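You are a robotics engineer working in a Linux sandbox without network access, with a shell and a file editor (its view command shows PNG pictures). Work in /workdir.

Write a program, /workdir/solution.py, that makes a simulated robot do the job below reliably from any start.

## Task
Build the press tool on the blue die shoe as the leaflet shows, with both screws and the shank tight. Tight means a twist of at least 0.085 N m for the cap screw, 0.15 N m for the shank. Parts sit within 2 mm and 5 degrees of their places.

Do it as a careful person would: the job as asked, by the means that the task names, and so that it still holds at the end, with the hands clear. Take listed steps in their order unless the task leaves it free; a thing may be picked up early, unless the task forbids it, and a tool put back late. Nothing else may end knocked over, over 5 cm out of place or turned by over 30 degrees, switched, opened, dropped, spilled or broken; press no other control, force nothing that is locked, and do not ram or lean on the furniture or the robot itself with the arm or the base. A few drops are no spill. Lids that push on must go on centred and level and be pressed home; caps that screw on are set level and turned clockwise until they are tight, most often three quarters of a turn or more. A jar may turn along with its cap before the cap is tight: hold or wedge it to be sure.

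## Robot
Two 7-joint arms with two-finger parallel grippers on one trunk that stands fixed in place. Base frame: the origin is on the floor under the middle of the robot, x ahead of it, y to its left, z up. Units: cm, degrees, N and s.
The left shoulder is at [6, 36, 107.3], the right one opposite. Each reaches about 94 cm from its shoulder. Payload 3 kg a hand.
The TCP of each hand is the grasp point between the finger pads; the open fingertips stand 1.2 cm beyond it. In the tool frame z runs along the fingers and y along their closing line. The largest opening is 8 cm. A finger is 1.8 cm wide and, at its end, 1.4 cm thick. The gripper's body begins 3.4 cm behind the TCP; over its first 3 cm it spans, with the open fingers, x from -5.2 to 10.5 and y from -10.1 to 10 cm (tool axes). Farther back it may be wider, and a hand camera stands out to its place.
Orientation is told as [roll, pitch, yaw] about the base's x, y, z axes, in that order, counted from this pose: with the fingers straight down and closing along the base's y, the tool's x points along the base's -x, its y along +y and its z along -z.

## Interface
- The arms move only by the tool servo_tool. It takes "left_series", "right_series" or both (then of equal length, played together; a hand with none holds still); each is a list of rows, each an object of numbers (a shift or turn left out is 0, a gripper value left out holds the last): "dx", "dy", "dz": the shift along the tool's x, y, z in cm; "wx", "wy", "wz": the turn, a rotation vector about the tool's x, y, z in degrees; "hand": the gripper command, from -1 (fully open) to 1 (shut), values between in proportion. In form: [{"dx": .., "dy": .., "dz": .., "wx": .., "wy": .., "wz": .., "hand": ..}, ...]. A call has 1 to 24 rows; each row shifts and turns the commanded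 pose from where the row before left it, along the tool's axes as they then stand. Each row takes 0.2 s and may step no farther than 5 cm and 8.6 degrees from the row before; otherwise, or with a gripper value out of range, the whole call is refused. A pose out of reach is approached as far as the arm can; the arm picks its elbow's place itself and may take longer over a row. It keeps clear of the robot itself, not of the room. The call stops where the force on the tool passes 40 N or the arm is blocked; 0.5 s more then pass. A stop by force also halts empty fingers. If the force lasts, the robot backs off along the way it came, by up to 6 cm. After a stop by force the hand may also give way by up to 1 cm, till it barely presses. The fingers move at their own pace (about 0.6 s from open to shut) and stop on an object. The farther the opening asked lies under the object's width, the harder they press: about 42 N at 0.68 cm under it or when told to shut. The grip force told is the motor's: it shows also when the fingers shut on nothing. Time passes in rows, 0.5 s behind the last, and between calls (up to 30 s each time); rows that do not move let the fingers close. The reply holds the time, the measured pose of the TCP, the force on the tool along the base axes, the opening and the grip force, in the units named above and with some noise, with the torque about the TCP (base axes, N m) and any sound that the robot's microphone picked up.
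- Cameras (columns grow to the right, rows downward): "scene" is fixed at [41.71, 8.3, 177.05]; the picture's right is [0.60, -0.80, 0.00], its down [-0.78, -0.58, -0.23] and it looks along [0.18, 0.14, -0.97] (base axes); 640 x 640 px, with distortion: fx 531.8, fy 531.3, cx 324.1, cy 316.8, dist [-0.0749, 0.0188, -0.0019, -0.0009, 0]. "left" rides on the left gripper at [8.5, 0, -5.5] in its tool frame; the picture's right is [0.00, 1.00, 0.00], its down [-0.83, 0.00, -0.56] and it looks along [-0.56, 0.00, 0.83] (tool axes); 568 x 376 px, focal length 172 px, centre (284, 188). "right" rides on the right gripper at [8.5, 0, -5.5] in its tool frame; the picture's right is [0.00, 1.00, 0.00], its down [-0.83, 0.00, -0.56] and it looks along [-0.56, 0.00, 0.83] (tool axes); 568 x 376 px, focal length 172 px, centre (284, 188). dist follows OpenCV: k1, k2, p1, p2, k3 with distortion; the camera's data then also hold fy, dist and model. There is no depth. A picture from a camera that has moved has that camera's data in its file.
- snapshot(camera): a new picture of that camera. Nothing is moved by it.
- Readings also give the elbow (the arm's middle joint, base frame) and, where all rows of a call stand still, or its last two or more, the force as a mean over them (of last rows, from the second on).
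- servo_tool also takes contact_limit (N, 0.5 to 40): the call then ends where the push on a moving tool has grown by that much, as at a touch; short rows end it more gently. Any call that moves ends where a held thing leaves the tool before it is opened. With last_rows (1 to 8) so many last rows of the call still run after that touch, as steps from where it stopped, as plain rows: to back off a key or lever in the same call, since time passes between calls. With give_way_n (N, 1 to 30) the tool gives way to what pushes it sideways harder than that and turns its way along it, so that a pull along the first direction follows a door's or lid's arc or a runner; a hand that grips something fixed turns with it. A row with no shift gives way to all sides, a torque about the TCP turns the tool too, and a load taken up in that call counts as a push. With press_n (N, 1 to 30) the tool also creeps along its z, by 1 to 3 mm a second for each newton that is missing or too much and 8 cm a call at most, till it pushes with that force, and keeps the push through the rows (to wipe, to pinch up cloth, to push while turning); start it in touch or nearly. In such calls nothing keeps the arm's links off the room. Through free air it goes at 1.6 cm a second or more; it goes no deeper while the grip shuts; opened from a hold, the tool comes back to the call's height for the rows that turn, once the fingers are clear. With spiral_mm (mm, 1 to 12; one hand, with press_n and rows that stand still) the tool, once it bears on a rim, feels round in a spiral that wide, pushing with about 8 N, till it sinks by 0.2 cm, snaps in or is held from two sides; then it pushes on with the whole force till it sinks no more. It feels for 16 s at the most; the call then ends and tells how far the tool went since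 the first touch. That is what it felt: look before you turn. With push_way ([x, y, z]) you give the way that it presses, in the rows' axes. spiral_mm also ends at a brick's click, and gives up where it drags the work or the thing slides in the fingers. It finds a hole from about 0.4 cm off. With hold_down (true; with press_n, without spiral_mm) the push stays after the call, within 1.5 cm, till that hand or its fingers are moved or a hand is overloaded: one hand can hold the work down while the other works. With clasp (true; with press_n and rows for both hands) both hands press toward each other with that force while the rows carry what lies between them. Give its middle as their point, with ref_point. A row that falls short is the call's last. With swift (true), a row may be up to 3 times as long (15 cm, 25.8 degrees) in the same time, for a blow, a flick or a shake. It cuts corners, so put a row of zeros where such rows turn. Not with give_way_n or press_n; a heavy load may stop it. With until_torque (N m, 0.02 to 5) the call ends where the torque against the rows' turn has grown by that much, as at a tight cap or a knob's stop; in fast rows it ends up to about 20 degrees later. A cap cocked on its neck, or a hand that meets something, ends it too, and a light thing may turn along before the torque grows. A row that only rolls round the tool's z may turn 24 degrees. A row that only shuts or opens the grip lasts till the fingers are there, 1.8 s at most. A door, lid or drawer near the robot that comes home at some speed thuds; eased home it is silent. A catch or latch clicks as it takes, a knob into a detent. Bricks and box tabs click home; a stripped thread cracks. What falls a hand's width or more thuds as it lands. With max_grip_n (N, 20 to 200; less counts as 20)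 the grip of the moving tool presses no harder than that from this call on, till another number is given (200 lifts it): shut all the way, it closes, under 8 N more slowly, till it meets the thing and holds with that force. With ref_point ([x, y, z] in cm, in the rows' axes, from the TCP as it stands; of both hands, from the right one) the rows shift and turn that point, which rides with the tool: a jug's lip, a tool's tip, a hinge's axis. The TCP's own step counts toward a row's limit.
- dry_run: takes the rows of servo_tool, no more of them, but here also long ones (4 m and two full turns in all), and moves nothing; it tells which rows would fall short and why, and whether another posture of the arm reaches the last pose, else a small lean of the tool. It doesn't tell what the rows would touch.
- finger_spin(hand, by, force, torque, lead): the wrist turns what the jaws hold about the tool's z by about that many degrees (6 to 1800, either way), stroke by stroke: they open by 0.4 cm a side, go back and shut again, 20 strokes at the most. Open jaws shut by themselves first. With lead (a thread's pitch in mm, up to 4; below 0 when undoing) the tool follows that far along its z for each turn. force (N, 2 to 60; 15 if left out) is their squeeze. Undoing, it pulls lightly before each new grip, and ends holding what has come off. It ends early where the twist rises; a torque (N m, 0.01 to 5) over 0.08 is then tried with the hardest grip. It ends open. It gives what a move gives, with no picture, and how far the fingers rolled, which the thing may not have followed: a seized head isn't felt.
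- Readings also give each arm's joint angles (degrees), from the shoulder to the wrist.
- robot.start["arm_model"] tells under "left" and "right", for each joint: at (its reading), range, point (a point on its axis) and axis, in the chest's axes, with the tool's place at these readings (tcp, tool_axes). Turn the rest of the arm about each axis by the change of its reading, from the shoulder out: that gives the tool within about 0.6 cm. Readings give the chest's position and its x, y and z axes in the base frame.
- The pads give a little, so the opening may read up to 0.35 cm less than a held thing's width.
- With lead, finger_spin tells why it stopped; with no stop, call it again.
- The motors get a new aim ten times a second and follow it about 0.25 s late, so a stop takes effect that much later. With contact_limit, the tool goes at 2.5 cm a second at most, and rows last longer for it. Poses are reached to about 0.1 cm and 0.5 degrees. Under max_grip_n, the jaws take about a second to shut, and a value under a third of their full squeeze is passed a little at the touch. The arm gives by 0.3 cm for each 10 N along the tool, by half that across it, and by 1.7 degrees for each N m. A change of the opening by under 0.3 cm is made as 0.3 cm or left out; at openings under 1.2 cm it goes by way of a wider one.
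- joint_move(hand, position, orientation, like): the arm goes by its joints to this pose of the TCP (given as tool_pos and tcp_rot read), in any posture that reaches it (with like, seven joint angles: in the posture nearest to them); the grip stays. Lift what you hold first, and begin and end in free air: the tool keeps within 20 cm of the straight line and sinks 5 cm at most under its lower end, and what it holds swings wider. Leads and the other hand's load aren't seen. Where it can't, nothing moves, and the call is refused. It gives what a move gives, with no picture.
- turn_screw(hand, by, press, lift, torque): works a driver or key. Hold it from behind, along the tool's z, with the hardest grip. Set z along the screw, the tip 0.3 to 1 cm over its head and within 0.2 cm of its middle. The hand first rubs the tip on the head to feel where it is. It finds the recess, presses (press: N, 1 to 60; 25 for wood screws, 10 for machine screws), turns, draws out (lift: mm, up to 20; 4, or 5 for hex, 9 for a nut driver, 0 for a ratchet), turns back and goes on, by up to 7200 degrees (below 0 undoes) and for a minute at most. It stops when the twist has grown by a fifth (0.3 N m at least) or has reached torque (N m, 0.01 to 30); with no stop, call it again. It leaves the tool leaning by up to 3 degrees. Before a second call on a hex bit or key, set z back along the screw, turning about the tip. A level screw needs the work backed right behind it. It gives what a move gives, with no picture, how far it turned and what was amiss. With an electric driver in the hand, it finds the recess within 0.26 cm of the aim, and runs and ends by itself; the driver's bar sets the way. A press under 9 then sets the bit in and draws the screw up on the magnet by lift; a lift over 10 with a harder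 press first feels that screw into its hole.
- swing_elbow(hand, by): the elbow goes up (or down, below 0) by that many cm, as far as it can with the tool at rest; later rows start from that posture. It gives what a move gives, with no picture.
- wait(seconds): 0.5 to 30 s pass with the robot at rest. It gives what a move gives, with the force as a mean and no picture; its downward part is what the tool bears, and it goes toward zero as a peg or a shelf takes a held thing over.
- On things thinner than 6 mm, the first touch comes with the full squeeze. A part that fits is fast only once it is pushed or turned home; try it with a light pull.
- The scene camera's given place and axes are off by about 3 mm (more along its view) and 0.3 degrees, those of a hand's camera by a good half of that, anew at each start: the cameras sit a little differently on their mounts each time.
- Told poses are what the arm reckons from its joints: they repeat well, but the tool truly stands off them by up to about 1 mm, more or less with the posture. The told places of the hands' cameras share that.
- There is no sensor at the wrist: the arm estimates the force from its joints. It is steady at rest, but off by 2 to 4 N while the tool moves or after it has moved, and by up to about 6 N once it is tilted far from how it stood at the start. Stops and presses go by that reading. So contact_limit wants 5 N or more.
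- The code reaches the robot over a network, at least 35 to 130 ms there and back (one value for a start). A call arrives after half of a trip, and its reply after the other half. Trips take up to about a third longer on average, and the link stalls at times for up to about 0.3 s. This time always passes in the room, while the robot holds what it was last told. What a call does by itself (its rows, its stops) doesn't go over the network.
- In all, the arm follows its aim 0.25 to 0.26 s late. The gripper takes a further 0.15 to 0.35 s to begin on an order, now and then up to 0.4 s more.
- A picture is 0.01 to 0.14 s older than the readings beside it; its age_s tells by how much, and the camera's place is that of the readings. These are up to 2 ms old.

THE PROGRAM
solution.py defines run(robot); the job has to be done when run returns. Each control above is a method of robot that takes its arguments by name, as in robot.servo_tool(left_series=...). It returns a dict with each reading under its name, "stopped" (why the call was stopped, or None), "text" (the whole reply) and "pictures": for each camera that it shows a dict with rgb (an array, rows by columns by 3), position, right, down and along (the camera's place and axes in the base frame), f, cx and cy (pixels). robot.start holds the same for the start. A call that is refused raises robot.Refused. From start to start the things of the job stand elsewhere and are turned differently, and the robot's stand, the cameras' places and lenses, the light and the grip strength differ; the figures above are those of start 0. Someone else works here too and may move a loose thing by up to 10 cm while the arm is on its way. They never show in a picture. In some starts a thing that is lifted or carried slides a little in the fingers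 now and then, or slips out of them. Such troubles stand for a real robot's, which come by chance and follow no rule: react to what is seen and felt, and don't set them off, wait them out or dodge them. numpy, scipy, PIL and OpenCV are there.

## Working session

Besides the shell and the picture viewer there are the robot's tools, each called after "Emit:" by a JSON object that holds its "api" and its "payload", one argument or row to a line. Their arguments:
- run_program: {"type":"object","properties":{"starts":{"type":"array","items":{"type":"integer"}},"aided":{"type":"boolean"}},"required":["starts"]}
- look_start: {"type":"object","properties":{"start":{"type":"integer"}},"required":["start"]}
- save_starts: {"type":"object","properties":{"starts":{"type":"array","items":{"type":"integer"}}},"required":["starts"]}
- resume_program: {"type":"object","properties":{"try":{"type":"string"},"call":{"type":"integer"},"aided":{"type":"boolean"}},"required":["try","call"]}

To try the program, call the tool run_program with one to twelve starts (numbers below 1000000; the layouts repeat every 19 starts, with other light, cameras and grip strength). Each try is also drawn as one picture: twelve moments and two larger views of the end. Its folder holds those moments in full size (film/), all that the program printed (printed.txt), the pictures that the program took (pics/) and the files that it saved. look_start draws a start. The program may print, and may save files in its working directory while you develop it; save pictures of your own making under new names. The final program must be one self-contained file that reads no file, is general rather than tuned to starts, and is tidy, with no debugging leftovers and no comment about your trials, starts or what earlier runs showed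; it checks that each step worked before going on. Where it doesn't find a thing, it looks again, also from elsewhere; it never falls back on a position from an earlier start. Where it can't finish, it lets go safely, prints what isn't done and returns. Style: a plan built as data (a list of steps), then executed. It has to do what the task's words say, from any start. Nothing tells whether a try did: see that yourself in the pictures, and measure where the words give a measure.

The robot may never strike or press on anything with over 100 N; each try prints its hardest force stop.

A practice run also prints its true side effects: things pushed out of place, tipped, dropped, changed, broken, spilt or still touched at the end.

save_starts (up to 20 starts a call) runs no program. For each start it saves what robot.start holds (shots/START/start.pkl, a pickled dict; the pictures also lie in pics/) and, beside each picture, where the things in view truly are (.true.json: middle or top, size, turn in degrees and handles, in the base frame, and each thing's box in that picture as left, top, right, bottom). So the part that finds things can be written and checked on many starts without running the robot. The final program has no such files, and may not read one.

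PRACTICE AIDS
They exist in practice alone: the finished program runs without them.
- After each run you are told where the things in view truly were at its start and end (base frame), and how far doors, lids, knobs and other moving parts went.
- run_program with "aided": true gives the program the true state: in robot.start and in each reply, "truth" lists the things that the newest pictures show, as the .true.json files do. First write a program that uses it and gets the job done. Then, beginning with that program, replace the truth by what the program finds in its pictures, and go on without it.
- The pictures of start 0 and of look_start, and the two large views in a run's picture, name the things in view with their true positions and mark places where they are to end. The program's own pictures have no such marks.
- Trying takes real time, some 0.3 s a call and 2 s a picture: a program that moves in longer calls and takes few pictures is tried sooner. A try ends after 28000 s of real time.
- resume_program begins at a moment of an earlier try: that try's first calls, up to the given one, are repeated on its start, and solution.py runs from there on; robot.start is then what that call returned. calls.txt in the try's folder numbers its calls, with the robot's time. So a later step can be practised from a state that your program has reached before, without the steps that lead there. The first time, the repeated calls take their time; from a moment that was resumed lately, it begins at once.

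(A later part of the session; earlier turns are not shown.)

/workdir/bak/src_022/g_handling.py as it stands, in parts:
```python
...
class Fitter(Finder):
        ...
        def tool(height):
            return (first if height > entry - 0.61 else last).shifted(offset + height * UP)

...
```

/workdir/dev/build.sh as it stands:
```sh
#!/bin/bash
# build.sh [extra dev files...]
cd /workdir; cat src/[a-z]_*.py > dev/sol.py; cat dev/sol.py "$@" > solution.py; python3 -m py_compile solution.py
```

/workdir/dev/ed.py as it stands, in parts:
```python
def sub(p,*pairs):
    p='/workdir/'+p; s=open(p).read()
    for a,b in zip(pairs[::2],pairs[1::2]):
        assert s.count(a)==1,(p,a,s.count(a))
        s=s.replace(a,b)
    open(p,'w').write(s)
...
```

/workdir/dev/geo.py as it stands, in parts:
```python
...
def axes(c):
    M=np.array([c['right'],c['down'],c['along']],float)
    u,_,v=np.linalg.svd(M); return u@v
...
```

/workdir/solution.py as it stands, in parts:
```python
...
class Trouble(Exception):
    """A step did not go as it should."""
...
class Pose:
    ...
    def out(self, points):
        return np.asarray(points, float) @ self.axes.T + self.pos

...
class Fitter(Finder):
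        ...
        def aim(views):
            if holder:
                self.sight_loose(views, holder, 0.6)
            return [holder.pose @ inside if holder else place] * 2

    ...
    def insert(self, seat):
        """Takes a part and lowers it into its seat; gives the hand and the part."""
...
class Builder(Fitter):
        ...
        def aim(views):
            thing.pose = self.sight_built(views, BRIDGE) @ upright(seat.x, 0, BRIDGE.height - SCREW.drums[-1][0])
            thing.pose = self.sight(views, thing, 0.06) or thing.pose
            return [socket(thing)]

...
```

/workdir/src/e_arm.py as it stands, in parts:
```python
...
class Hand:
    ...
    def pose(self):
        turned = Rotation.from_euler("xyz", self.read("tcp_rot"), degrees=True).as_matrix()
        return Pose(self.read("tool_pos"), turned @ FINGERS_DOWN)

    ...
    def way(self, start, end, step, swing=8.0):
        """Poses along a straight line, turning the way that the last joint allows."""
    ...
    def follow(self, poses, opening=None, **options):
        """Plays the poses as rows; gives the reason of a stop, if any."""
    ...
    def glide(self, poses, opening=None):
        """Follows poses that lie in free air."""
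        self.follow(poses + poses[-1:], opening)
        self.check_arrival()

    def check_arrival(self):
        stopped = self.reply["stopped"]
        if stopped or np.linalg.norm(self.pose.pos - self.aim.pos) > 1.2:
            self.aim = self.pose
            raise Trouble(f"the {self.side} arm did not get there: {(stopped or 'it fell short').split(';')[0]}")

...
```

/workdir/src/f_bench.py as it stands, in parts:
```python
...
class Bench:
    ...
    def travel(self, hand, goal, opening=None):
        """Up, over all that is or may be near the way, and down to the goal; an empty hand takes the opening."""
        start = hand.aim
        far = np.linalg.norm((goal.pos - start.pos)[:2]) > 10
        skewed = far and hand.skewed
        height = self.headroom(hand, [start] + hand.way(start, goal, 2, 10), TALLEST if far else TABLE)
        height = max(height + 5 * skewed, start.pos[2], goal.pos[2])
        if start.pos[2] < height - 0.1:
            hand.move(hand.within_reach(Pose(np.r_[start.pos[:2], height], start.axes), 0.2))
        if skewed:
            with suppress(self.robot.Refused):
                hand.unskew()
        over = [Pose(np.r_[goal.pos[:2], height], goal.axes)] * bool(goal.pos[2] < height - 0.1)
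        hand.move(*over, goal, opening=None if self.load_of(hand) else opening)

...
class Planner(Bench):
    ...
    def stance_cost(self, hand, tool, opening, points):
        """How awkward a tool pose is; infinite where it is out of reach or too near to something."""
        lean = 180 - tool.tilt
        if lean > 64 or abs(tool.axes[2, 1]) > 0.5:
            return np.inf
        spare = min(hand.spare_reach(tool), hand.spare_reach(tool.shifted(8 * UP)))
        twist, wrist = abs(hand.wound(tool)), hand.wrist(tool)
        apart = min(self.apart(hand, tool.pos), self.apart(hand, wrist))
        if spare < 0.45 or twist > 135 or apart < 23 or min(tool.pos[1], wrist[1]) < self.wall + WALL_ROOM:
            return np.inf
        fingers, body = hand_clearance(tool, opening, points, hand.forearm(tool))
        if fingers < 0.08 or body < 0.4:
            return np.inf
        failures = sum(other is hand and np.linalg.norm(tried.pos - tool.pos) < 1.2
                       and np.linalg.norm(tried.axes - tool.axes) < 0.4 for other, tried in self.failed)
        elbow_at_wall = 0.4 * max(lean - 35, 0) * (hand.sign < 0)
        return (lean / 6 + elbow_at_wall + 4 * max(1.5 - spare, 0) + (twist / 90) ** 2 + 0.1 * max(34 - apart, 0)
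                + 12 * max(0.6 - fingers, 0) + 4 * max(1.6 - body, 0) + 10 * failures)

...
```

```bash
cd /workdir && cat src/c_vision.py src/d_locate.py
```

```text
# -------------------------------------------------------------------------------------------------------------- seeing

# The edges of a finger that its camera sees: two ends (tool frame, y from the pad's face), number of points.
FINGER_EDGES = [((0.87, 0.927, 0.7), (0.87, 0.927, -0.45), 10), ((0.87, 1.44, 0.7), (0.87, 1.44, -0.45), 10),
                ((0.885, 0.98, 0.925), (0.885, 1.32, 0.925), 4), ((0.885, 0.2, 0.895), (0.885, 0.8, 0.895), 6),
                ((0.904, 1.696, -0.83), (0.995, 2.438, -2.092), 10), ((1.03, 2.527, -2.55), (1.03, 2.527, -3.1), 6),
                ((-0.867, 0.25, -0.58), (-0.867, 0.8, -0.58), 6)]


def finger_boxes(opening):
    """The fingers as (lowest corner, highest corner) in the tool frame."""
    half = opening / 2
    boxes = [((-0.9, half, -0.7), (0.9, half + 1.45, 1.2)), ((-1.0, half + 0.8, -1.6), (1.0, half + 2.2, -0.7)),
             ((-1.1, half + 1.1, -3.5), (1.1, half + 2.65, -1.6))]
    return boxes + [((a[0], -b[1], a[2]), (b[0], -a[1], b[2])) for a, b in boxes]


def box_points(low, high, spacing=99.0):
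    axes = [np.linspace(a, b, 2 + int((b - a) / spacing)) for a, b in zip(low, high)]
    return np.stack(np.meshgrid(*axes), -1).reshape(-1, 3)


def finger_outline(opening):
    return joined([line(*[(x, side * (opening / 2 + y), z) for x, y, z in (a, b)], count)
                   for a, b, count in FINGER_EDGES for side in (-1, 1)])


def sample(image, pixels, how=cv2.INTER_LINEAR):
    if not pixels.size:
        return np.zeros(pixels.shape[:-1] + image.shape[2:], image.dtype)
    rows = np.clip(pixels, -99, 9999).astype(np.float32).reshape(-1, pixels.shape[-2], 2)
    values = [cv2.remap(image, rows[begin:begin + 30000], None, how) for begin in range(0, len(rows), 30000)]
    return np.concatenate(values).reshape(pixels.shape[:-1] + image.shape[2:])


class View:
    """A picture with its camera. A hand's picture also knows the tool's pose and opening."""

    def __init__(self, picture, hand=None):
        self.rgb = np.asarray(picture["rgb"])[..., :3].astype(np.float32)
        u, _, v = np.linalg.svd(np.array([picture[k] for k in ("right", "down", "along")], float).T)
        self.camera = self.told = Pose(np.array(picture["position"], float), u @ v)
        self.focal = np.array([picture["f"], picture.get("fy", picture["f"])], float)
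        self.centre = np.array([picture["cx"], picture["cy"]], float) - 0.5
        self.dist = np.array(picture.get("dist", np.zeros(5)), float)
        self.hsv = cv2.cvtColor(cv2.GaussianBlur(self.rgb, (0, 0), 0.7) / 255, cv2.COLOR_RGB2HSV)
        self.free = np.zeros(self.rgb.shape[:2], np.uint8)
        self.free[3:-3, 3:-3] = 1
        if hand:
            self.tool, self.opening = hand.pose, hand.opening
            self.told = self.tool @ hand.camera_in_tool
            self.remount(hand.mount)
            for low, high in finger_boxes(self.opening) + [((-2, -30, -9), (2, 30, -3.7))]:
                self.cover(self.tool.out(box_points(low, high)))

    def remount(self, mount):
        self.camera = self.told @ Pose(mount[:3], turn(mount[3:]))

    def from_tool(self):
        """The same view, in the tool frame."""
        view = copy(self)
        view.camera = self.tool.inverse() @ self.camera
        return view

    def cover(self, points, mask=None):
        """Leaves what lies behind the hull of these points out of a mask, or out of all measuring."""
        mask = self.free if mask is None else mask
        hull = cv2.convexHull(np.round(self.project(points)).astype(np.int32))
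        cv2.fillConvexPoly(mask, hull, 0)
        cv2.polylines(mask, [hull], True, 0, 3)

    def project(self, points):
        q = self.camera.into(points)
        xy = q[..., :2] / np.maximum(q[..., 2:], 0.3)
        if self.dist.any():
            k1, k2, p1, p2, k3 = self.dist
            x, y = xy[..., 0], xy[..., 1]
            r = np.minimum(x * x + y * y, 2.0)
            gain = 1 + k1 * r + k2 * r ** 2 + k3 * r ** 3
            xy = np.stack([x * gain + 2 * p1 * x * y + p2 * (r + 2 * x * x),
                           y * gain + 2 * p2 * x * y + p1 * (r + 2 * y * y)], -1)
        return xy * self.focal + self.centre

    def at_height(self, pixels, z):
        flat = ((np.asarray(pixels, float) - self.centre) / self.focal).reshape(-1, 1, 2)
        flat = cv2.undistortPoints(flat, np.eye(3), self.dist).reshape(-1, 2)
        rays = np.c_[flat, np.ones(len(flat))] @ self.camera.axes.T
        return self.camera.pos + rays * (z - self.camera.pos[2]) / np.minimum(rays[:, 2:], -1e-3)

    def scale(self, point):
        """Pixels to the cm at a point."""
        return self.focal[0] / max(self.camera.into(point)[2], 1.0)

    def shows(self, points):
        return sample(self.free, self.project(points), cv2.INTER_NEAREST) > 0

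    def mask(self, colour):
        hue, sat, value = np.moveaxis(self.hsv, -1, 0)
        green = (hue > 105) & (hue < 185) & (sat > 0.22)
        light = np.median(value[green]) if green.any() else 0.3
        grey = ~green & (sat < 0.28) & ~((hue > 195) & (hue < 235) & (sat > 0.22))
        rules = {"green": lambda: green,
                 "grey": lambda: grey,
                 "white": lambda: grey & (value > 1.4 * light),
                 "blue": lambda: (hue > 190) & (hue < 240) & (sat > 0.16),
                 "yellow": lambda: (hue > 39) & (hue < 62) & (sat > 0.5),
                 "brass": lambda: (hue > 35) & (hue < 85) & (sat > 0.38),
                 "orange": lambda: (hue > 13) & (hue < 30) & (sat > 0.68),
                 "red": lambda: ((hue < 16) | (hue > 340)) & (sat > 0.38)}
        return (rules[colour]() & (self.free > 0)).astype(np.float32)

    def share(self, colour, points):
        """The share of these points that has the colour, of those that show."""
        seen = points[self.shows(points)]
        return float(sample(self.mask(colour), self.project(seen)).mean()) if len(seen) else 0.0

    def normals(self, points, tangents):
        pixels = self.project(points)
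        along = unit(self.project(points + 0.01 * tangents) - pixels)
        return pixels, along, along[:, ::-1] * [-1, 1]

    def edges(self, points, tangents, reach, masked=True):
        """For each model point the nearest strong edge across it: pixel, normal and weight."""
        pixels, along, across = self.normals(points, tangents)
        steps = np.arange(-reach - 1.5, reach + 1.51, 0.5)
        grid = pixels[:, None] + steps[None, :, None] * across[:, None]
        profile = sum(sample(self.rgb, grid + k * along[:, None], cv2.INTER_CUBIC) for k in (-1, 0, 1)) / 3
        slope = np.linalg.norm(profile[:, 3:] - profile[:, :-3], axis=2)
        steps = (steps[3:] + steps[:-3]) / 2
        peaks = (slope[:, 1:-1] >= slope[:, 2:]) & (slope[:, 1:-1] >= slope[:, :-2])
        best = 1 + np.argmax((slope * np.exp(-0.5 * (steps / reach) ** 2))[:, 1:-1] * peaks, 1)
        a, b, c = (slope[np.arange(len(best)), best + k] for k in (-1, 0, 1))
        good = (b >= a) & (b >= c) & (b > 6) & (self.shows(points) | (not masked))
        offset = good * (steps[best] + 0.25 * (a - c) / np.minimum(a - 2 * b + c, -1e-3))
        return pixels + offset[:, None] * across, across, good * np.minimum(b / 25, 1)


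def seen_outline(view, kind, pose, others=(), model=outline):
    """The part's edges in the base frame, without those that other things hide."""
    points, tangents = model(kind, pose.into(view.camera.pos))
    points, shows = pose.out(points), np.ones(len(points), bool)
    for other in others:
        shows &= ~other.hides(points, view.camera.pos)
    return points[shows], tangents[shows] @ pose.axes.T


def edge_score(views, kind, pose, shifts, others=()):
    """How well a part's outline lies on the pictures' edges, for each of the shifts."""
    scores = [np.full((len(shifts), 6), 0.25)]
    for view in views:
        points, tangents = seen_outline(view, kind, pose, others)
        smooth = cv2.GaussianBlur(view.rgb, (0, 0), 0.8)
        pixels = view.project(points[None] + shifts[:, None])
        across = view.normals(points, tangents)[2].astype(np.float32)
        slope = sum(sample(cv2.Sobel(smooth, -1, 1 - k, k, scale=1 / 8), pixels) * across[None, :, k, None]
                    for k in (0, 1))
        strength = np.linalg.norm(slope, axis=2)
        scores.append(np.where(sample(view.free, pixels, cv2.INTER_NEAREST), strength / (strength + 7), 0.25))
    return np.hstack(scores).mean(1)


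def search(views, kind, pose, spread, turns=(0,), others=()):
    """Lays the part's outline on the pictures' edges, by level shifts and by turns about its middle."""
    middle = Pose(Thing(kind, pose).middle)
    steps = np.linspace(-spread, spread, 2 * int(np.clip(spread * views[0].scale(middle.pos) / 1.2, 2, 16)) + 1)
    shifts = np.stack(np.meshgrid(steps, steps, [0.0]), -1).reshape(-1, 3)
    trials = [middle @ upright(0, 0, 0, angle) @ middle.inverse() @ pose for angle in turns]
    scores = np.array([edge_score(views, kind, trial, shifts, others) for trial in trials])
    return trials[scores.max(1).argmax()].shifted(shifts[scores.max(0).argmax()])


def refine(views, kind, pose, slack, start=None, others=(), frame=None):
    """Fits a part's pose to the edges in the views; gives it with the share of edges that agree.

    slack tells how far it may be from pose: three shifts and three turns, along and about the
    axes of frame.
    """
    frame = frame or Pose(pose.out([0, 0, kind.height]))
    slack = np.asarray(slack, float)
    free = slack > 0
    inside = frame.inverse() @ pose

    def posed(x):
        change = np.zeros(6)
        change[free] = x
        return frame @ Pose(change[:3], turn(change[3:])) @ inside

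    def misses(x):
        trial = posed(x)
        return np.concatenate([((view.project(trial.out(points)) - pixels) * across).sum(1)
                               for view, points, pixels, across, _ in found])

    first = frame.inverse() @ (start or pose) @ inside.inverse()
    x = np.r_[first.pos, turn_of(first.axes)][free]
    zoom = max(view.scale(corner) for view in views for corner in pose.out(skin(kind)[[0, -1]])) / 25
    for reach in (6.0, 3.0, 2.0, 1.5)[int(zoom < 1):]:
        found = []
        for view in views:
            points, tangents = seen_outline(view, kind, posed(x), others)
            keep = view.shows(points)
            if keep.sum() >= 6:
                found.append((view, posed(x).into(points[keep]), *view.edges(points[keep], tangents[keep], reach)))
        if not found:
            return pose, 0.0
        weight = np.concatenate([entry[-1] for entry in found])
        for _ in range(4):
            miss = misses(x)
            slopes = np.stack([(misses(x + step) - miss) / 1e-3 for step in 1e-3 * np.eye(len(x))], 1)
            trust = slopes.T * (weight / (1 + (miss / (reach / 4)) ** 2))
            prior = 1 / slack[free] ** 2
            x = x - np.linalg.solve(trust @ slopes + np.diag(prior), trust @ miss + prior * x)
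    return posed(x), float(np.mean((np.abs(misses(x)) < 1.0) & (weight > 0.3)))


class Chart:
    """A grid over the bench, on which pictures are laid as if seen from straight above."""

    def __init__(self, low=(36, -80), high=(112, 72), cell=0.33):
        self.cell = cell
        self.xy = np.stack(np.meshgrid(*[np.arange(a, b, cell) for a, b in zip(low, high)]), -1)

    def points(self, z):
        return np.dstack([self.xy, np.full(self.xy.shape[:2], z)])

    def paint(self, views, colour, z):
        """For each cell, in how many views it has the colour and in how many it shows."""
        pixels = [view.project(self.points(z)) for view in views]
        return (sum(sample(view.mask(colour), at) for view, at in zip(views, pixels)),
                sum(sample(view.free.astype(np.float32), at) for view, at in zip(views, pixels)))

    def matches(self, image, pattern, size, yaws, apart, most):
        """The best places and turns for pattern(x, y), a function that gives weights."""
        steps = np.arange(-int(size / self.cell), int(size / self.cell) + 1) * self.cell
        x, y = np.meshgrid(steps, steps)
        scores = np.array([cv2.filter2D(image, -1, pattern(x * c + y * s, y * c - x * s).astype(np.float32),
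                                        borderType=cv2.BORDER_CONSTANT) for c, s, _ in map(heading, yaws)])
        best = scores.max(0)
        for _ in range(most):
            cell = np.unravel_index(best.argmax(), best.shape)
            yield float(best[cell]), upright(*self.xy[cell], TABLE, yaws[scores[:, cell[0], cell[1]].argmax()])
            best[np.linalg.norm(self.xy - self.xy[cell], axis=-1) < apart] = -1


def find_boxes(views, kind, foot, chart, most=3):
    """Poses of level box-shaped parts of this kind with their foot at that height, best first."""
    def pattern(x, y):
        beyond = np.maximum(np.abs(x) - kind.box[0] / 2, np.abs(y) - kind.box[1] / 2)
        inner, rim = beyond < 0, (beyond > 0.3) & (beyond < 2)
        return inner / inner.sum() - rim / rim.sum()

    coloured, shown = chart.paint(views, kind.colour, foot + kind.height)
    found = []
    for match, pose in chart.matches(coloured / np.maximum(shown, 1), pattern, kind.box[0] / 2 + 4,
                                     np.arange(-180, 0, 5), kind.box[1], most):
        if match > 0.4:
            pose = pose.shifted((foot - TABLE) * UP)
            body = pose.out(skin(kind))
            view = max(views, key=lambda v: v.shows(body).mean() ** 3 / np.linalg.norm(v.camera.pos - pose.pos))
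            pose = search([view], kind, pose, 1.3, np.arange(-6, 7, 1.5))
            pose, support = refine([view], kind, pose, (1, 1, 0.3, 0, 0, 5))
            if support > 0.5:
                found.append((match + support, Pose(np.r_[pose.pos[:2], foot], pose.axes)))
    return [pose for _, pose in sorted(found, key=lambda entry: -entry[0])]


def find_blobs(views, kind):
    """Where patches of a small part's colour and size put its foot on the bench, surest first."""
    low, high, radius = kind.drums[-1]
    votes = []
    for view in views:
        mask = cv2.morphologyEx(view.mask(kind.colour).astype(np.uint8), cv2.MORPH_CLOSE, np.ones((3, 3)))
        count, labels, stats, middles = cv2.connectedComponentsWithStats(mask)
        green = view.mask("green")
        for label in range(1, count):
            area = stats[label, cv2.CC_STAT_AREA]
            spot = view.at_height(middles[label], TABLE + 0.4 * low + 0.6 * high)[0]
            size = area * unit(view.camera.into(spot))[2] / view.scale(spot) ** 2 / (2 * radius * (high - low))
            if area > 8 and 0.25 < size < 1.9 and 36 < spot[0] < 104 and abs(spot[1]) < 66:
                away = cv2.distanceTransform((labels != label).astype(np.uint8), cv2.DIST_L2, 3)
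                on_bench = green[(away > 2) & (away < 3 + 0.8 * view.scale(spot))].mean()
                steepness = unit(view.camera.pos - spot)[2]
                votes.append((spot[:2], (on_bench + 0.02) * min(size, 1) * steepness ** 2))
    found = []
    while votes:
        lead = max(votes, key=lambda vote: vote[1])[0]
        spots, weights = zip(*[vote for vote in votes if np.linalg.norm(vote[0] - lead) < 1.8])
        votes = [vote for vote in votes if np.linalg.norm(vote[0] - lead) >= 1.8]
        found.append((sum(weights), upright(*np.average(spots, 0, weights), TABLE)))
    return [pose for weight, pose in sorted(found, key=lambda entry: -entry[0]) if weight > 0.15]


LEAFLET_WIDTH, LEAFLET_SLOPE = 42.0, np.array([0.0, 14.0, 26.6])


def find_leaflets(views, chart):
    """The middle of the lower edge of each leaflet; its y points to where the leaflet leans."""
    def pattern(x, y):
        sheet = (np.abs(x) < LEAFLET_WIDTH / 2) & (y > 0) & (y < 2)
        rim = (np.abs(x) < LEAFLET_WIDTH / 2 + 4) & (y > -2) & (y < 2) & ~sheet
        return rim / rim.sum() - sheet / sheet.sum()

    green = chart.paint(views, "green", TABLE)[0]
    found = []
    for match, pose in chart.matches(np.minimum(green, 1), pattern, 26, np.arange(-135, -44, 2), 25, 4):
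        beside = pose.out([(side * (LEAFLET_WIDTH / 2 + 3), y, 0) for side in (-1, 1) for y in (1, 2, 3)])
        sheet = pose.out([(x, 2, 0) for x in range(-18, 19, 3)])
        if match > 0.7 and max(view.share("green", beside) - view.share("green", sheet) for view in views) > 0.6:
            found.append(pose)
    return found


def leaflet_skin(pose):
    return pose.out([LEAFLET_SLOPE * up + [x, 0, 0] for up in np.linspace(0, 1, 16)
                     for x in np.linspace(-LEAFLET_WIDTH / 2, LEAFLET_WIDTH / 2, 22)])


# --------------------------------------------------------------------------------- finding a part that has gone astray

# Turns about a part's x and y with which the search begins; the likelier ones stand more than once.
BOX_TIPS = [(0, 0)] * 4 + [(0, 12), (0, 25), (35, 0), (65, 0)]
BRIDGE_TIPS = BOX_TIPS + [(90, 0), (0, 60), (0, 90)]
ROD_TIPS = [(0, 90)] * 6 + [(0, tip) for tip in (0, 50, 70, 110, 130, 180)]


class Evidence:
    """What speaks for a part of one kind in a picture: its colour, and edges of no known thing."""

    def __init__(self, view, kind, others):
        self.view, self.kind, self.others = view, kind, others
        self.unexplained = unexplained = view.free.copy()
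        for other in others:
            if other.kind.box:
                points, tangents = seen_outline(view, other.kind, other.pose)
                dashes = view.project(np.stack([points - 0.35 * tangents, points + 0.35 * tangents], 1))
                cv2.polylines(unexplained, np.round(dashes[view.shows(points)]).astype(np.int32), False, 0, 3)
            elif view.shows(other.pose.out(skin(other.kind))).any():
                view.cover(other.pose.out(skin(other.kind)), unexplained)
        smooth = cv2.GaussianBlur(20 * np.sqrt(view.rgb + 10), (0, 0), 0.7)
        dx, dy = (cv2.Sobel(smooth, -1, 1 - k, k, scale=1 / 8) for k in (0, 1))
        xx, xy, yy = (dx * dx).sum(2), (dx * dy).sum(2), (dy * dy).sum(2)
        self.edges = np.dstack([yy - xx, -2 * xy]) / (xx + yy + 6)[..., None]
        self.field = np.dstack([yy - xx, -2 * xy]) * (unexplained / (xx + yy + 25))[..., None]
        self.colour = view.mask(kind.colour)

    def rate(self, middles, axes, blur, thinning):
        """A score for each pose, given by the part's middle and its axes."""
        view, kind = self.view, self.kind
        field = cv2.GaussianBlur(self.field, (0, 0), blur) * (1 + blur / 2)
        eyes = unit(view.camera.pos - middles)
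        rise = np.round(np.degrees(np.arcsin((eyes * axes[:, :, 2]).sum(1).clip(-1, 1))) / 15) * 15
        if kind.box:
            rise = np.where(rise < 0, -90, 90)
        else:
            side = unit(np.cross(axes[:, :, 2], eyes))
            axes = np.stack([np.cross(side, axes[:, :, 2]), side, axes[:, :, 2]], 2)
        middle, scores = kind.height / 2 * UP, np.zeros(len(middles))
        for angle in np.unique(rise):
            def pixels(points):
                return view.project(middles[group, None] + (points - middle) @ axes[group].transpose(0, 2, 1))

            group = rise == angle
            points, tangents = (part[::thinning] for part in outline(kind, middle + 20 * heading(angle)[[0, 2, 1]]))
            at = pixels(points)
            x, y = np.moveaxis(unit(pixels(points + 0.05 * tangents) - at), -1, 0)
            edges = (sample(field, at) * np.dstack([x * x - y * y, 2 * x * y])).sum(2).mean(1)
            scores[group] = edges + 0.3 * sample(self.colour, pixels(core(kind))).mean(1)
        return scores

    def rate_closely(self, pose, model=outline):
        """How well an edge runs along each bit of the part's outline that shows, off the known edges."""
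        points, tangents = seen_outline(self.view, self.kind, pose, self.others, model)
        at, along, across = self.view.normals(points, tangents)
        x, y = along.T
        edges = sample(self.edges, np.array([at + step * across for step in (-0.7, 0, 0.7)]))
        return (edges * np.c_[x * x - y * y, 2 * x * y]).sum(2).max(0)[sample(self.unexplained, at) > 0]

    def fits(self, colour, points, things):
        """Which of the points have the colour or are hidden by one of the things."""
        return np.any([sample(self.view.mask(colour), self.view.project(points)) > 0.5]
                      + [thing.hides(points, self.view.camera.pos, 0.4) for thing in things], 0)


def buried(points, things):
    """Which of the points lie in the bench or in one of the things."""
    return np.any([points[:, 2] < TABLE] + [thing.contains(points) for thing in things], 0)


def possible(kind, middles, axes, others):
    """Which of the poses have a part neither inside other things nor hanging in the air."""
    points = (middles[:, None] + (core(kind) - kind.height / 2 * UP) @ axes.transpose(0, 2, 1)).reshape(-1, 3)
    near = min(kind.height, kind.width) / 2 + 0.7
    gaps = KDTree(skins(others)).query(points, distance_upper_bound=near)[0]
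    borne = np.minimum(gaps, points[:, 2] - PLATE_REST) < near
    return borne.reshape(len(middles), -1).any(1) & ~buried(points, others).reshape(len(middles), -1).any(1)


def likely_poses(evidences, kind, near, spread, top, others, count=5):
    """Scatters poses about a point and lets them climb to where they suit the pictures best."""
    def rate(middles, axes, blur, thinning):
        scores, some = np.zeros(len(middles)), possible(kind, middles, axes, others)
        scores[some] = sum(evidence.rate(middles[some], axes[some], blur, thinning) for evidence in evidences)
        return scores

    dice = np.random.default_rng(0)
    low = TABLE + min(kind.height, kind.width) / 2 - 0.3
    middles = dice.uniform([*(near[:2] - spread), low], [*(near[:2] + spread), top], (1000000, 3))
    chance = 0.15 + np.exp((low - middles[:, 2]) / 2.5)
    for evidence in evidences:
        pixels = evidence.view.project(middles).reshape(1000, -1, 2)
        busy = cv2.dilate(np.linalg.norm(evidence.field, axis=2), None,
                          iterations=int(2 + kind.width / 2 * evidence.view.scale(near)))
        chance *= sample(np.where(evidence.view.free, 0.02 + evidence.colour * busy, 0.15).astype(np.float32) - 0.15,
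                         pixels).ravel() + 0.15
    middles = middles[dice.choice(len(middles), 40000, p=chance / chance.sum())]
    tips = dice.choice(BRIDGE_TIPS if kind.recess else BOX_TIPS if kind.box else ROD_TIPS, len(middles))
    axes = Rotation.from_euler("xyz", np.c_[tips, dice.uniform(0, 360, len(tips))], degrees=True).as_matrix()
    scores = rate(middles, axes, 2.0, 3)
    for keep, tries, size, rounds in ((800, 8, 0.4, 3), (150, 16, 0.25, 5), (30, 40, 0.12, 6)):
        best = np.argsort(-scores)
        cells = np.round(np.c_[middles, 2 * axes[:, :, 0 if kind.box else 2]][best])
        best = best[np.sort(np.unique(cells, axis=0, return_index=True)[1])][:keep]
        middles, axes = middles[best], axes[best]
        for _ in range(rounds):
            steps = dice.normal(0, size, (len(best), tries, 6)) * np.linspace(0, 1.5, tries)[:, None]
            swings = Rotation.from_rotvec(steps[..., 3:].reshape(-1, 3) / max(kind.height, *kind.box, 3) * 2)
            middles = (middles[:, None] + steps[..., :3]).reshape(-1, 3)
            axes = swings.as_matrix() @ np.repeat(axes, tries, 0)
            scores = rate(middles, axes, 4 * size, 1 + int(size / 0.2))
            winners = scores.reshape(-1, tries).argmax(1) + tries * np.arange(len(best))
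            middles, axes, scores = middles[winners], axes[winners], scores[winners]
    poses = []
    for _ in range(count):
        best = scores.argmax()
        poses.append(Pose(middles[best] - kind.height / 2 * axes[best, :, 2], axes[best]))
        scores[np.linalg.norm(np.c_[middles - middles[best], axes[:, :, 2] - axes[best, :, 2]], axis=1) < 0.8] = -9
    return poses


def come_to_rest(kind, pose, others):
    """The poses like this one in which the part would rest on the level face under it."""
    middle = pose.out(kind.height / 2 * UP)
    floor = max([other.top for other in others if other.kind.box and other.top < middle[2]
                 and other.contains(np.array([[*middle[:2], other.middle[2]]]))[0]], default=TABLE)
    spot = np.r_[middle[:2], floor]
    if kind.box:
        poses = [resting(kind, spot, pose.yaw)]
    elif abs(pose.tilt - 90) < 45:
        poses = [resting(kind, spot, bearing(way * pose.axes[:, 2]), lying_tilt(kind)) for way in (1, -1)]
    else:
        poses = [resting(kind, spot, 0, 0 if kind.reversible else 180)]
    return poses[:1] if kind.reversible else poses


def locate(views, kind, near, spread, others, guesses=()):
    """The poses, however turned, that the views may show a part in, with their scores, best first."""
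    others = [other for other in others if np.abs(other.pose.pos - near)[:2].max() < spread + 14]
    evidences = [Evidence(view, kind, others) for view in views]
    top = max([other.top for other in others if other.built or other.kind.box] + [TABLE + 1.5])
    free = [refine(views, kind, pose, (0.3, 0.3, 0.3, 4, 4, 4), others=others)[0] for pose in
            likely_poses(evidences, kind, near, spread, top + max(kind.height, kind.width) / 2 + 0.3, others)]
    at_rest = [(0.06, rest) for pose in free for rest in come_to_rest(kind, pose, others)]
    at_rest += [(0.15, guess) for guess in guesses if np.abs(guess.pos - near)[:2].max() < spread]
    found = []
    for credit, pose in [(0, pose) for pose in free] + at_rest:
        if credit:
            pose = refine(views, kind, pose, (0.2, 0.2, 0, 0, 0, 5 * bool(kind.box or pose.tilt)), others=others)[0]
        if kind.recess and not on_end(kind, pose):
            pose = max(pose, pose @ end_over_end(kind), key=lambda way_up: sum(
                (evidence.rate_closely(way_up, recess_outline) - 0.25).sum() for evidence in evidences))
        thing = Thing(kind, pose)
        around = arc((*thing.middle[:2], TABLE), max(kind.height, kind.width, *kind.box) / 2 + 1, 24)[0]
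        edges = np.concatenate([evidence.rate_closely(pose) for evidence in evidences])
        coloured = np.any([evidence.fits(kind.colour, pose.out(core(kind)), others) for evidence in evidences], 0)
        on_bench = np.any([evidence.fits("green", around, others + [thing]) for evidence in evidences], 0)
        sunk = buried(pose.out(skin(kind)) + 0.15 * UP, others) * (pose.tilt > 12)
        against = 0.4 * np.mean(~coloured) + 0.4 * np.mean(~on_bench) + min(2 * np.mean(sunk), 0.2)
        found.append((credit + edges.sum() / (len(edges) + 5) - against, pose))
    return sorted(found, key=lambda entry: -entry[0])


def find_slide(views, kind, held, down, knocked):
    """A part's pose, all in the tool frame: held, unless all the views show plainly that it has slid.

    A round part looks alike whether it has sunk or swung; only a knock makes it swing.
    """
    def support(pose):
        return refine(views, kind, pose, (0.03, 0.03, 0.03, 0.3, 0.3, 0), frame=upright(0, 0, 0))[1]

    drops, swings = np.arange(-0.9, 2.4, 0.1), np.arange(-24, 25)
    if kind.box:
        grid = np.arange(-2.4, 2.5, 0.15), drops, swings[::2]
    else:
        grid = ([0], [0], swings) if knocked else ([0], drops, [0])
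    aside, drop, swing = map(np.ravel, np.meshgrid(*grid))
    turns = Rotation.from_rotvec(np.outer(swing, [0, 1, 0]), degrees=True).as_matrix()
    middles = turns @ held.out(kind.height / 2 * UP) + np.c_[aside, drop] @ [np.cross([0, 1, 0], down), down]
    axes = turns @ held.axes
    scores = np.min([Evidence(view, kind, ()).rate(middles, axes, 1.0, 1) for view in views], 0)
    change = np.linalg.norm([2 * aside, drop, swing / 2], axis=0)
    best = np.argmax(scores - 0.02 * change)
    slid = Pose(middles[best] - kind.height / 2 * axes[best, :, 2], axes[best])
    plain = scores[best] > scores[change < 0.15].max() + 0.05 and support(slid) > support(held) + 0.05
    return slid if plain else held
```

```bash
cd /workdir && cat dev/ed.py && python3 - <<'E'
import sys; sys.path.insert(0,'dev')
from ed import sub
sub('src/e_arm.py', '''        """Follows poses that lie in free air."""
        self.follow(poses + poses[-1:], opening)
        self.check_arrival()
''', '''        """Follows poses that lie in free air; an arm that is blocked on the way goes back along them."""
        path, corners = [self.aim] + poses, 10 * np.eye(3)
        if "blocked" in (self.follow(poses + poses[-1:], opening) or ""):
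            here = np.argmin([np.linalg.norm(pose.out(corners) - self.aim.out(corners)) for pose in path])
            self.follow(self.way(self.aim, path[here], 2) + path[here::-1])
            raise Trouble(f"the {self.side} arm was blocked")
        self.check_arrival()
''')
sub('src/f_bench.py', '''        far = np.linalg.norm((goal.pos - start.pos)[:2]) > 10
''', '''        far = np.linalg.norm((goal.pos - start.pos)[:2]) > 10 or start.axes[:, 2] @ goal.axes[:, 2] < 0.8
''')
sub('src/f_bench.py', '''        elbow_at_wall = 0.4 * max(lean - 35, 0) * (hand.sign < 0)
''', '''        elbow_at_wall = max(lean - 35, 0) * (0.4 + max(tool.axes[1, 2], 0)) * (hand.sign < 0)
''')
E
dev/build.sh && awk 'length>120' solution.py; python3 dev/fake.py 0,14 0.1 0 v q | tail -8; python3 dev/fake.py 11,7,6 0 0 v q B | tail -30
```

```text
def sub(p,*pairs):
    p='/workdir/'+p; s=open(p).read()
    for a,b in zip(pairs[::2],pairs[1::2]):
        assert s.count(a)==1,(p,a,s.count(a))
        s=s.replace(a,b)
    open(p,'w').write(s)
def cut(p,a,b,new):
    p='/workdir/'+p; s=open(p).read(); i=s.index(a); j=s.index(b,i) if b else len(s)
    open(p,'w').write(s[:i]+new+s[j:])
layout 0 ok drops 0 pushes 0 calls 497 50s
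layout 14 ok drops 1 pushes 0 calls 589 85s
layout 11 ok drops 1 pushes 0 calls 561 90s
layout 7 ok drops 1 pushes 0 calls 594 114s
layout 6 ok drops 0 pushes 0 calls 493 40s
```

```bash
cd /workdir && ps aux | grep fake | head; pkill -f fake.py; cat /tmp/fk/3.txt | grep -E "^layout|DROP" | tail -14; cat dev/inject.py; dev/build.sh dev/wrap.py dev/exp_tumble.py
```

```text
agent    11651  0.0  0.0   4320  2628 ?        S    22:48   0:00 grep fake
layout 7 FAIL drops 5 pushes 2 calls 538 134s
  DROP hex driver at [ 82.5 -17.1  74. ] tilt 90
layout 8 ok drops 6 pushes 3 calls 758 40s
layout 9 ok drops 2 pushes 1 calls 562 19s
layout 10 ok drops 1 pushes 0 calls 542 13s
layout 11 ok drops 3 pushes 1 calls 608 17s
layout 12 ok drops 2 pushes 1 calls 596 18s
layout 13 FAIL drops 2 pushes 0 calls 169 128s
  DROP guide pillar at [75.9 34.8 74. ] tilt 90
layout 14 FAIL drops 3 pushes 3 calls 442 107s
  DROP clamp bridge at [ 84.4 -12.6  74. ] tilt 0
layout 15 ok drops 4 pushes 0 calls 631 80s
layout 16 ok drops 5 pushes 3 calls 740 125s
layout 17 ok drops 1 pushes 0 calls 523 34s

# ===== practice only: lets go of some parts on the way, to exercise the recovery =====
_CHANCE = {'guide pillar': .15, 'die bush': .1, 'die spring': .15, 'stripper plate': .4, 'punch plate': .4, 'punch': .3, 'clamp bridge': .4, 'cap screw': .2, 'hex driver': .6, 'shank': .6}
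class _Butter:
    def __init__(s, r):
        s._r = r; s.start = r.start; s.Refused = r.Refused; s.left = {}
        s.rng = np.random.default_rng(int(abs(r.start['left_tool_pos'][0] * 1000)))
    def __getattr__(s, name): return getattr(s._r, name)
    def servo_tool(s, **k):
        b = _STATE['b']; load = b and b.load; key = load and load.hand.side + '_series'
        if load and key in k and any(f.name == 'glide' for f in _tb.extract_stack()):
            name = _STEPS[-1]['name'] if load.thing.kind is not DRIVER else 'driver'
            if name not in s.left: s.left[name] = int(s.rng.integers(2, 45)) if s.rng.random() < _CHANCE[load.thing.kind.name] else -1
            n, rows = s.left[name], k[key]; s.left[name] -= len(rows)
            if 0 <= n < len(rows):
                n = min(n, 20); opened = {'hand': 1 - (load.thing.kind.width + 0.5) / 4}
                s._r.servo_tool(**{key: rows[:n] + [{**r, **opened} for r in (rows[n:] + [{'dx': 0}] * 3)[:3]]})
                _STATE['n'] += 1
                o = dict(s._r.servo_tool(**{key: [{'hand': 1}] * 2})); o['stopped'] = 'DROP'; return o
        return s._r.servo_tool(**k)
_run2 = run
def run(robot): _run2(_Butter(robot))
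_print = print
def print(*a): _print(*[str(x).replace('put in the ', '').replace('arm did not get there: ', '') for x in a])
```

Emit:
{"api": "run_program", "payload": {
  "starts": [68,49],
  "aided": true
}}

```text
start 68: the program ran to its end; ended at 1327 s after 751 calls; force stops 0; side effects: ds bridge is still touched; picture: runs/037_start68/film.png
truly, at the start (base frame, cm): guide pillar middle [69.5, 39.9, 79.3], turned -74.0 degrees; die bush middle [75.2, -4.7, 75.1], turned -127.0 degrees; die spring middle [49.1, 8.8, 75.5], turned 61.0 degrees; punch middle [70.7, 35.5, 77.3], turned -74.0 degrees; guide pillar middle [64.9, 38.5, 79.3], turned -74.0 degrees; die bush middle [54.2, 16.8, 75.1], turned -138.0 degrees; die spring middle [49.7, 32.1, 75.5], turned 51.0 degrees; punch middle [66.1, 34.2, 77.3], turned -74.0 degrees; stripper plate middle [52.3, -18.7, 75.8], turned -100.0 degrees; punch plate middle [59.4, -19.9, 76.0], turned -100.0 degrees; clamp bridge middle [66.5, -21.2, 76.3], turned -100.0 degrees; cap screw middle [71.9, 31.7, 76.7], turned -74.0 degrees; cap screw middle [67.3, 30.4, 76.7], turned -74.0 degrees; shank middle [71.0, 26.2, 77.6], turned -74.0 degrees; white tool block middle [69.3, 32.0, 75.3], turned -74.0 degrees; wooden rest middle [59.4, -19.9, 74.7], turned -100.0 degrees
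truly, at the end (base frame, cm): guide pillar middle [69.5, 39.9, 79.3], turned -74.0 degrees; die bush middle [75.2, -4.7, 75.1], turned -127.0 degrees; die spring middle [49.1, 8.8, 75.5], turned 61.0 degrees; punch middle [70.7, 35.5, 77.3], turned -74.0 degrees; guide pillar middle [64.9, 38.5, 79.3], turned -74.0 degrees; die bush middle [54.1, 19.0, 75.1], turned -151.0 degrees; die spring middle [49.7, 32.1, 75.5], turned 51.0 degrees; punch middle [66.1, 34.2, 77.3], turned -74.0 degrees; stripper plate middle [52.3, -18.7, 75.8], turned -100.0 degrees; punch plate middle [59.4, -19.9, 76.0], turned -100.0 degrees; clamp bridge middle [65.9, 1.9, 85.9], turned 90.0 degrees; cap screw middle [71.9, 31.7, 76.7], turned -74.0 degrees; cap screw middle [67.3, 30.4, 76.7], turned -74.0 degrees; shank middle [71.0, 26.2, 77.6], turned -74.0 degrees; wooden rest middle [59.4, -19.9, 74.7], turned -100.0 degrees; hex driver middle [80.4, -22.5, 80.9], turned -59.0 degrees
60 TUMBLED ([56.2, 15.9, 74.9], 180)
207 READY lean 0 TRUE err [0.01 0.04 0.09] y-90.0 t0
217 TUMBLED ([57.9, 31.1, 74.9], 180)
422 READY lean 0 TRUE err [0.07 0.03 0.11] y-90.0 t0
432 TUMBLED ([51.2, 1.3, 74.9], 180)
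590 READY lean 0 TRUE err [ 0.03 -0.01  0.12] y90.0 t0
599 TUMBLED ([56.2, 14.7, 74.9], 180)
748 READY lean 0 TRUE err [0.07 0.05 0.1 ] y90.0 t0
748 The press tool is built.
751 END pi30.3 pi42.7 bu12.4 bu10.7 pl24.9y-10 sp17.5 sp21.8 pl23.7y-10 pu30.9 pu33.9 br2.3y0 sc25.7 sc32.8 sh26.0

start 49: the program ran to its end; ended at 1106 s after 640 calls; force stops 0; side effects: ds bridge is still touched; picture: runs/037_start49/film.png
truly, at the start (base frame, cm): guide pillar middle [69.5, 39.9, 79.3], turned -74.0 degrees; die bush middle [75.2, -4.7, 75.1], turned -127.0 degrees; die spring middle [49.1, 8.8, 75.5], turned 61.0 degrees; punch middle [70.7, 35.5, 77.3], turned -74.0 degrees; guide pillar middle [64.9, 38.5, 79.3], turned -74.0 degrees; die bush middle [54.2, 16.8, 75.1], turned -138.0 degrees; die spring middle [49.7, 32.1, 75.5], turned 51.0 degrees; punch middle [66.1, 34.2, 77.3], turned -74.0 degrees; stripper plate middle [52.3, -18.7, 75.8], turned -100.0 degrees; punch plate middle [59.4, -19.9, 76.0], turned -100.0 degrees; clamp bridge middle [66.5, -21.2, 76.3], turned -100.0 degrees; cap screw middle [71.9, 31.7, 76.7], turned -74.0 degrees; cap screw middle [67.3, 30.4, 76.7], turned -74.0 degrees; shank middle [71.0, 26.2, 77.6], turned -74.0 degrees; new wheel middle [65.0, 67.0, 75.6], turned -90.0 degrees; white tool block middle [69.3, 32.0, 75.3], turned -74.0 degrees
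truly, at the end (base frame, cm): guide pillar middle [69.5, 39.9, 79.3], turned -74.0 degrees; die bush middle [75.2, -4.7, 75.1], turned -127.0 degrees; die spring middle [49.1, 8.8, 75.5], turned 61.0 degrees; punch middle [70.7, 35.5, 77.3], turned -74.0 degrees; guide pillar middle [64.9, 38.5, 79.3], turned -74.0 degrees; die bush middle [54.2, 16.8, 75.1], turned -138.0 degrees; punch middle [66.1, 34.2, 77.3], turned -74.0 degrees; stripper plate middle [52.3, -19.0, 75.8], turned -98.0 degrees; punch plate middle [59.4, -19.9, 76.0], turned -100.0 degrees; clamp bridge middle [66.0, 2.0, 86.0], turned 90.0 degrees; cap screw middle [71.9, 31.7, 76.7], turned -74.0 degrees; cap screw middle [67.3, 30.4, 76.7], turned -74.0 degrees; shank middle [71.0, 26.2, 77.6], turned -74.0 degrees; wooden rest middle [59.4, -19.9, 74.7], turned -100.0 degrees; leaflet middle [93.5, 12.6, 87.3], turned -76.0 degrees; hex driver middle [80.4, -22.5, 80.9], turned -59.0 degrees
62 TUMBLED ([56.1, 13.5, 74.9], 180)
209 READY lean 0 TRUE err [-0.05 -0.17  0.01] y90.0 t0
220 TUMBLED ([54.3, -5.7, 74.9], 180)
370 READY lean 1 TRUE err [-0.04 -0.15  0.04] y-90.0 t0
380 TUMBLED ([54.3, -0.4, 74.9], 0)
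429 READY lean 0 TRUE err [-0.03 -0.13 -0.03] y90.0 t0
439 TUMBLED ([54.2, 5.8, 74.9], 180)
637 READY lean 1 TRUE err [-0.09 -0.08  0.02] y90.0 t0
637 The press tool is built.
640 END pi30.3 pi42.7 bu12.4 bu10.7 pl25.2y-8 sp17.5 sp21.8 pl23.7y-10 pu30.9 pu33.9 br2.4y0 sc25.7 sc32.8 sh26.0
```

```bash
cd /workdir && for r in 037_start68 037_start49; do grep -E "[a-z] r .* ey " runs/$r/log.txt | sed -E 's/^([0-9]+) .* ey (-?[0-9]+) (J[-0-9\/]+).*/\2 \1 \3/' | sort -n | head -2 | tr '\n' ';'; grep -c '!!.*leant' runs/$r/log.txt; done; dev/build.sh && cp solution.py bak/solution_038.py && cp -r src bak/src_038 && awk 'length>120' solution.py; tail -3 solution.py; python3 dev/fake.py 0,14 0.1 0 v q | tail -3
```

```text
-40 315 J-23/46/58;-40 318 J-24/45/58;0
-46 253 J-34/59/68;-45 263 J-56/31/97;0
            print("Not done:", "; ".join(name for name, *_ in PLAN[number:-1] or PLAN[-1:]))
            return
    print("The press tool is built.")
layout 0 ok drops 0 pushes 0 calls 497 23s
layout 14 ok drops 1 pushes 0 calls 589 48s
```

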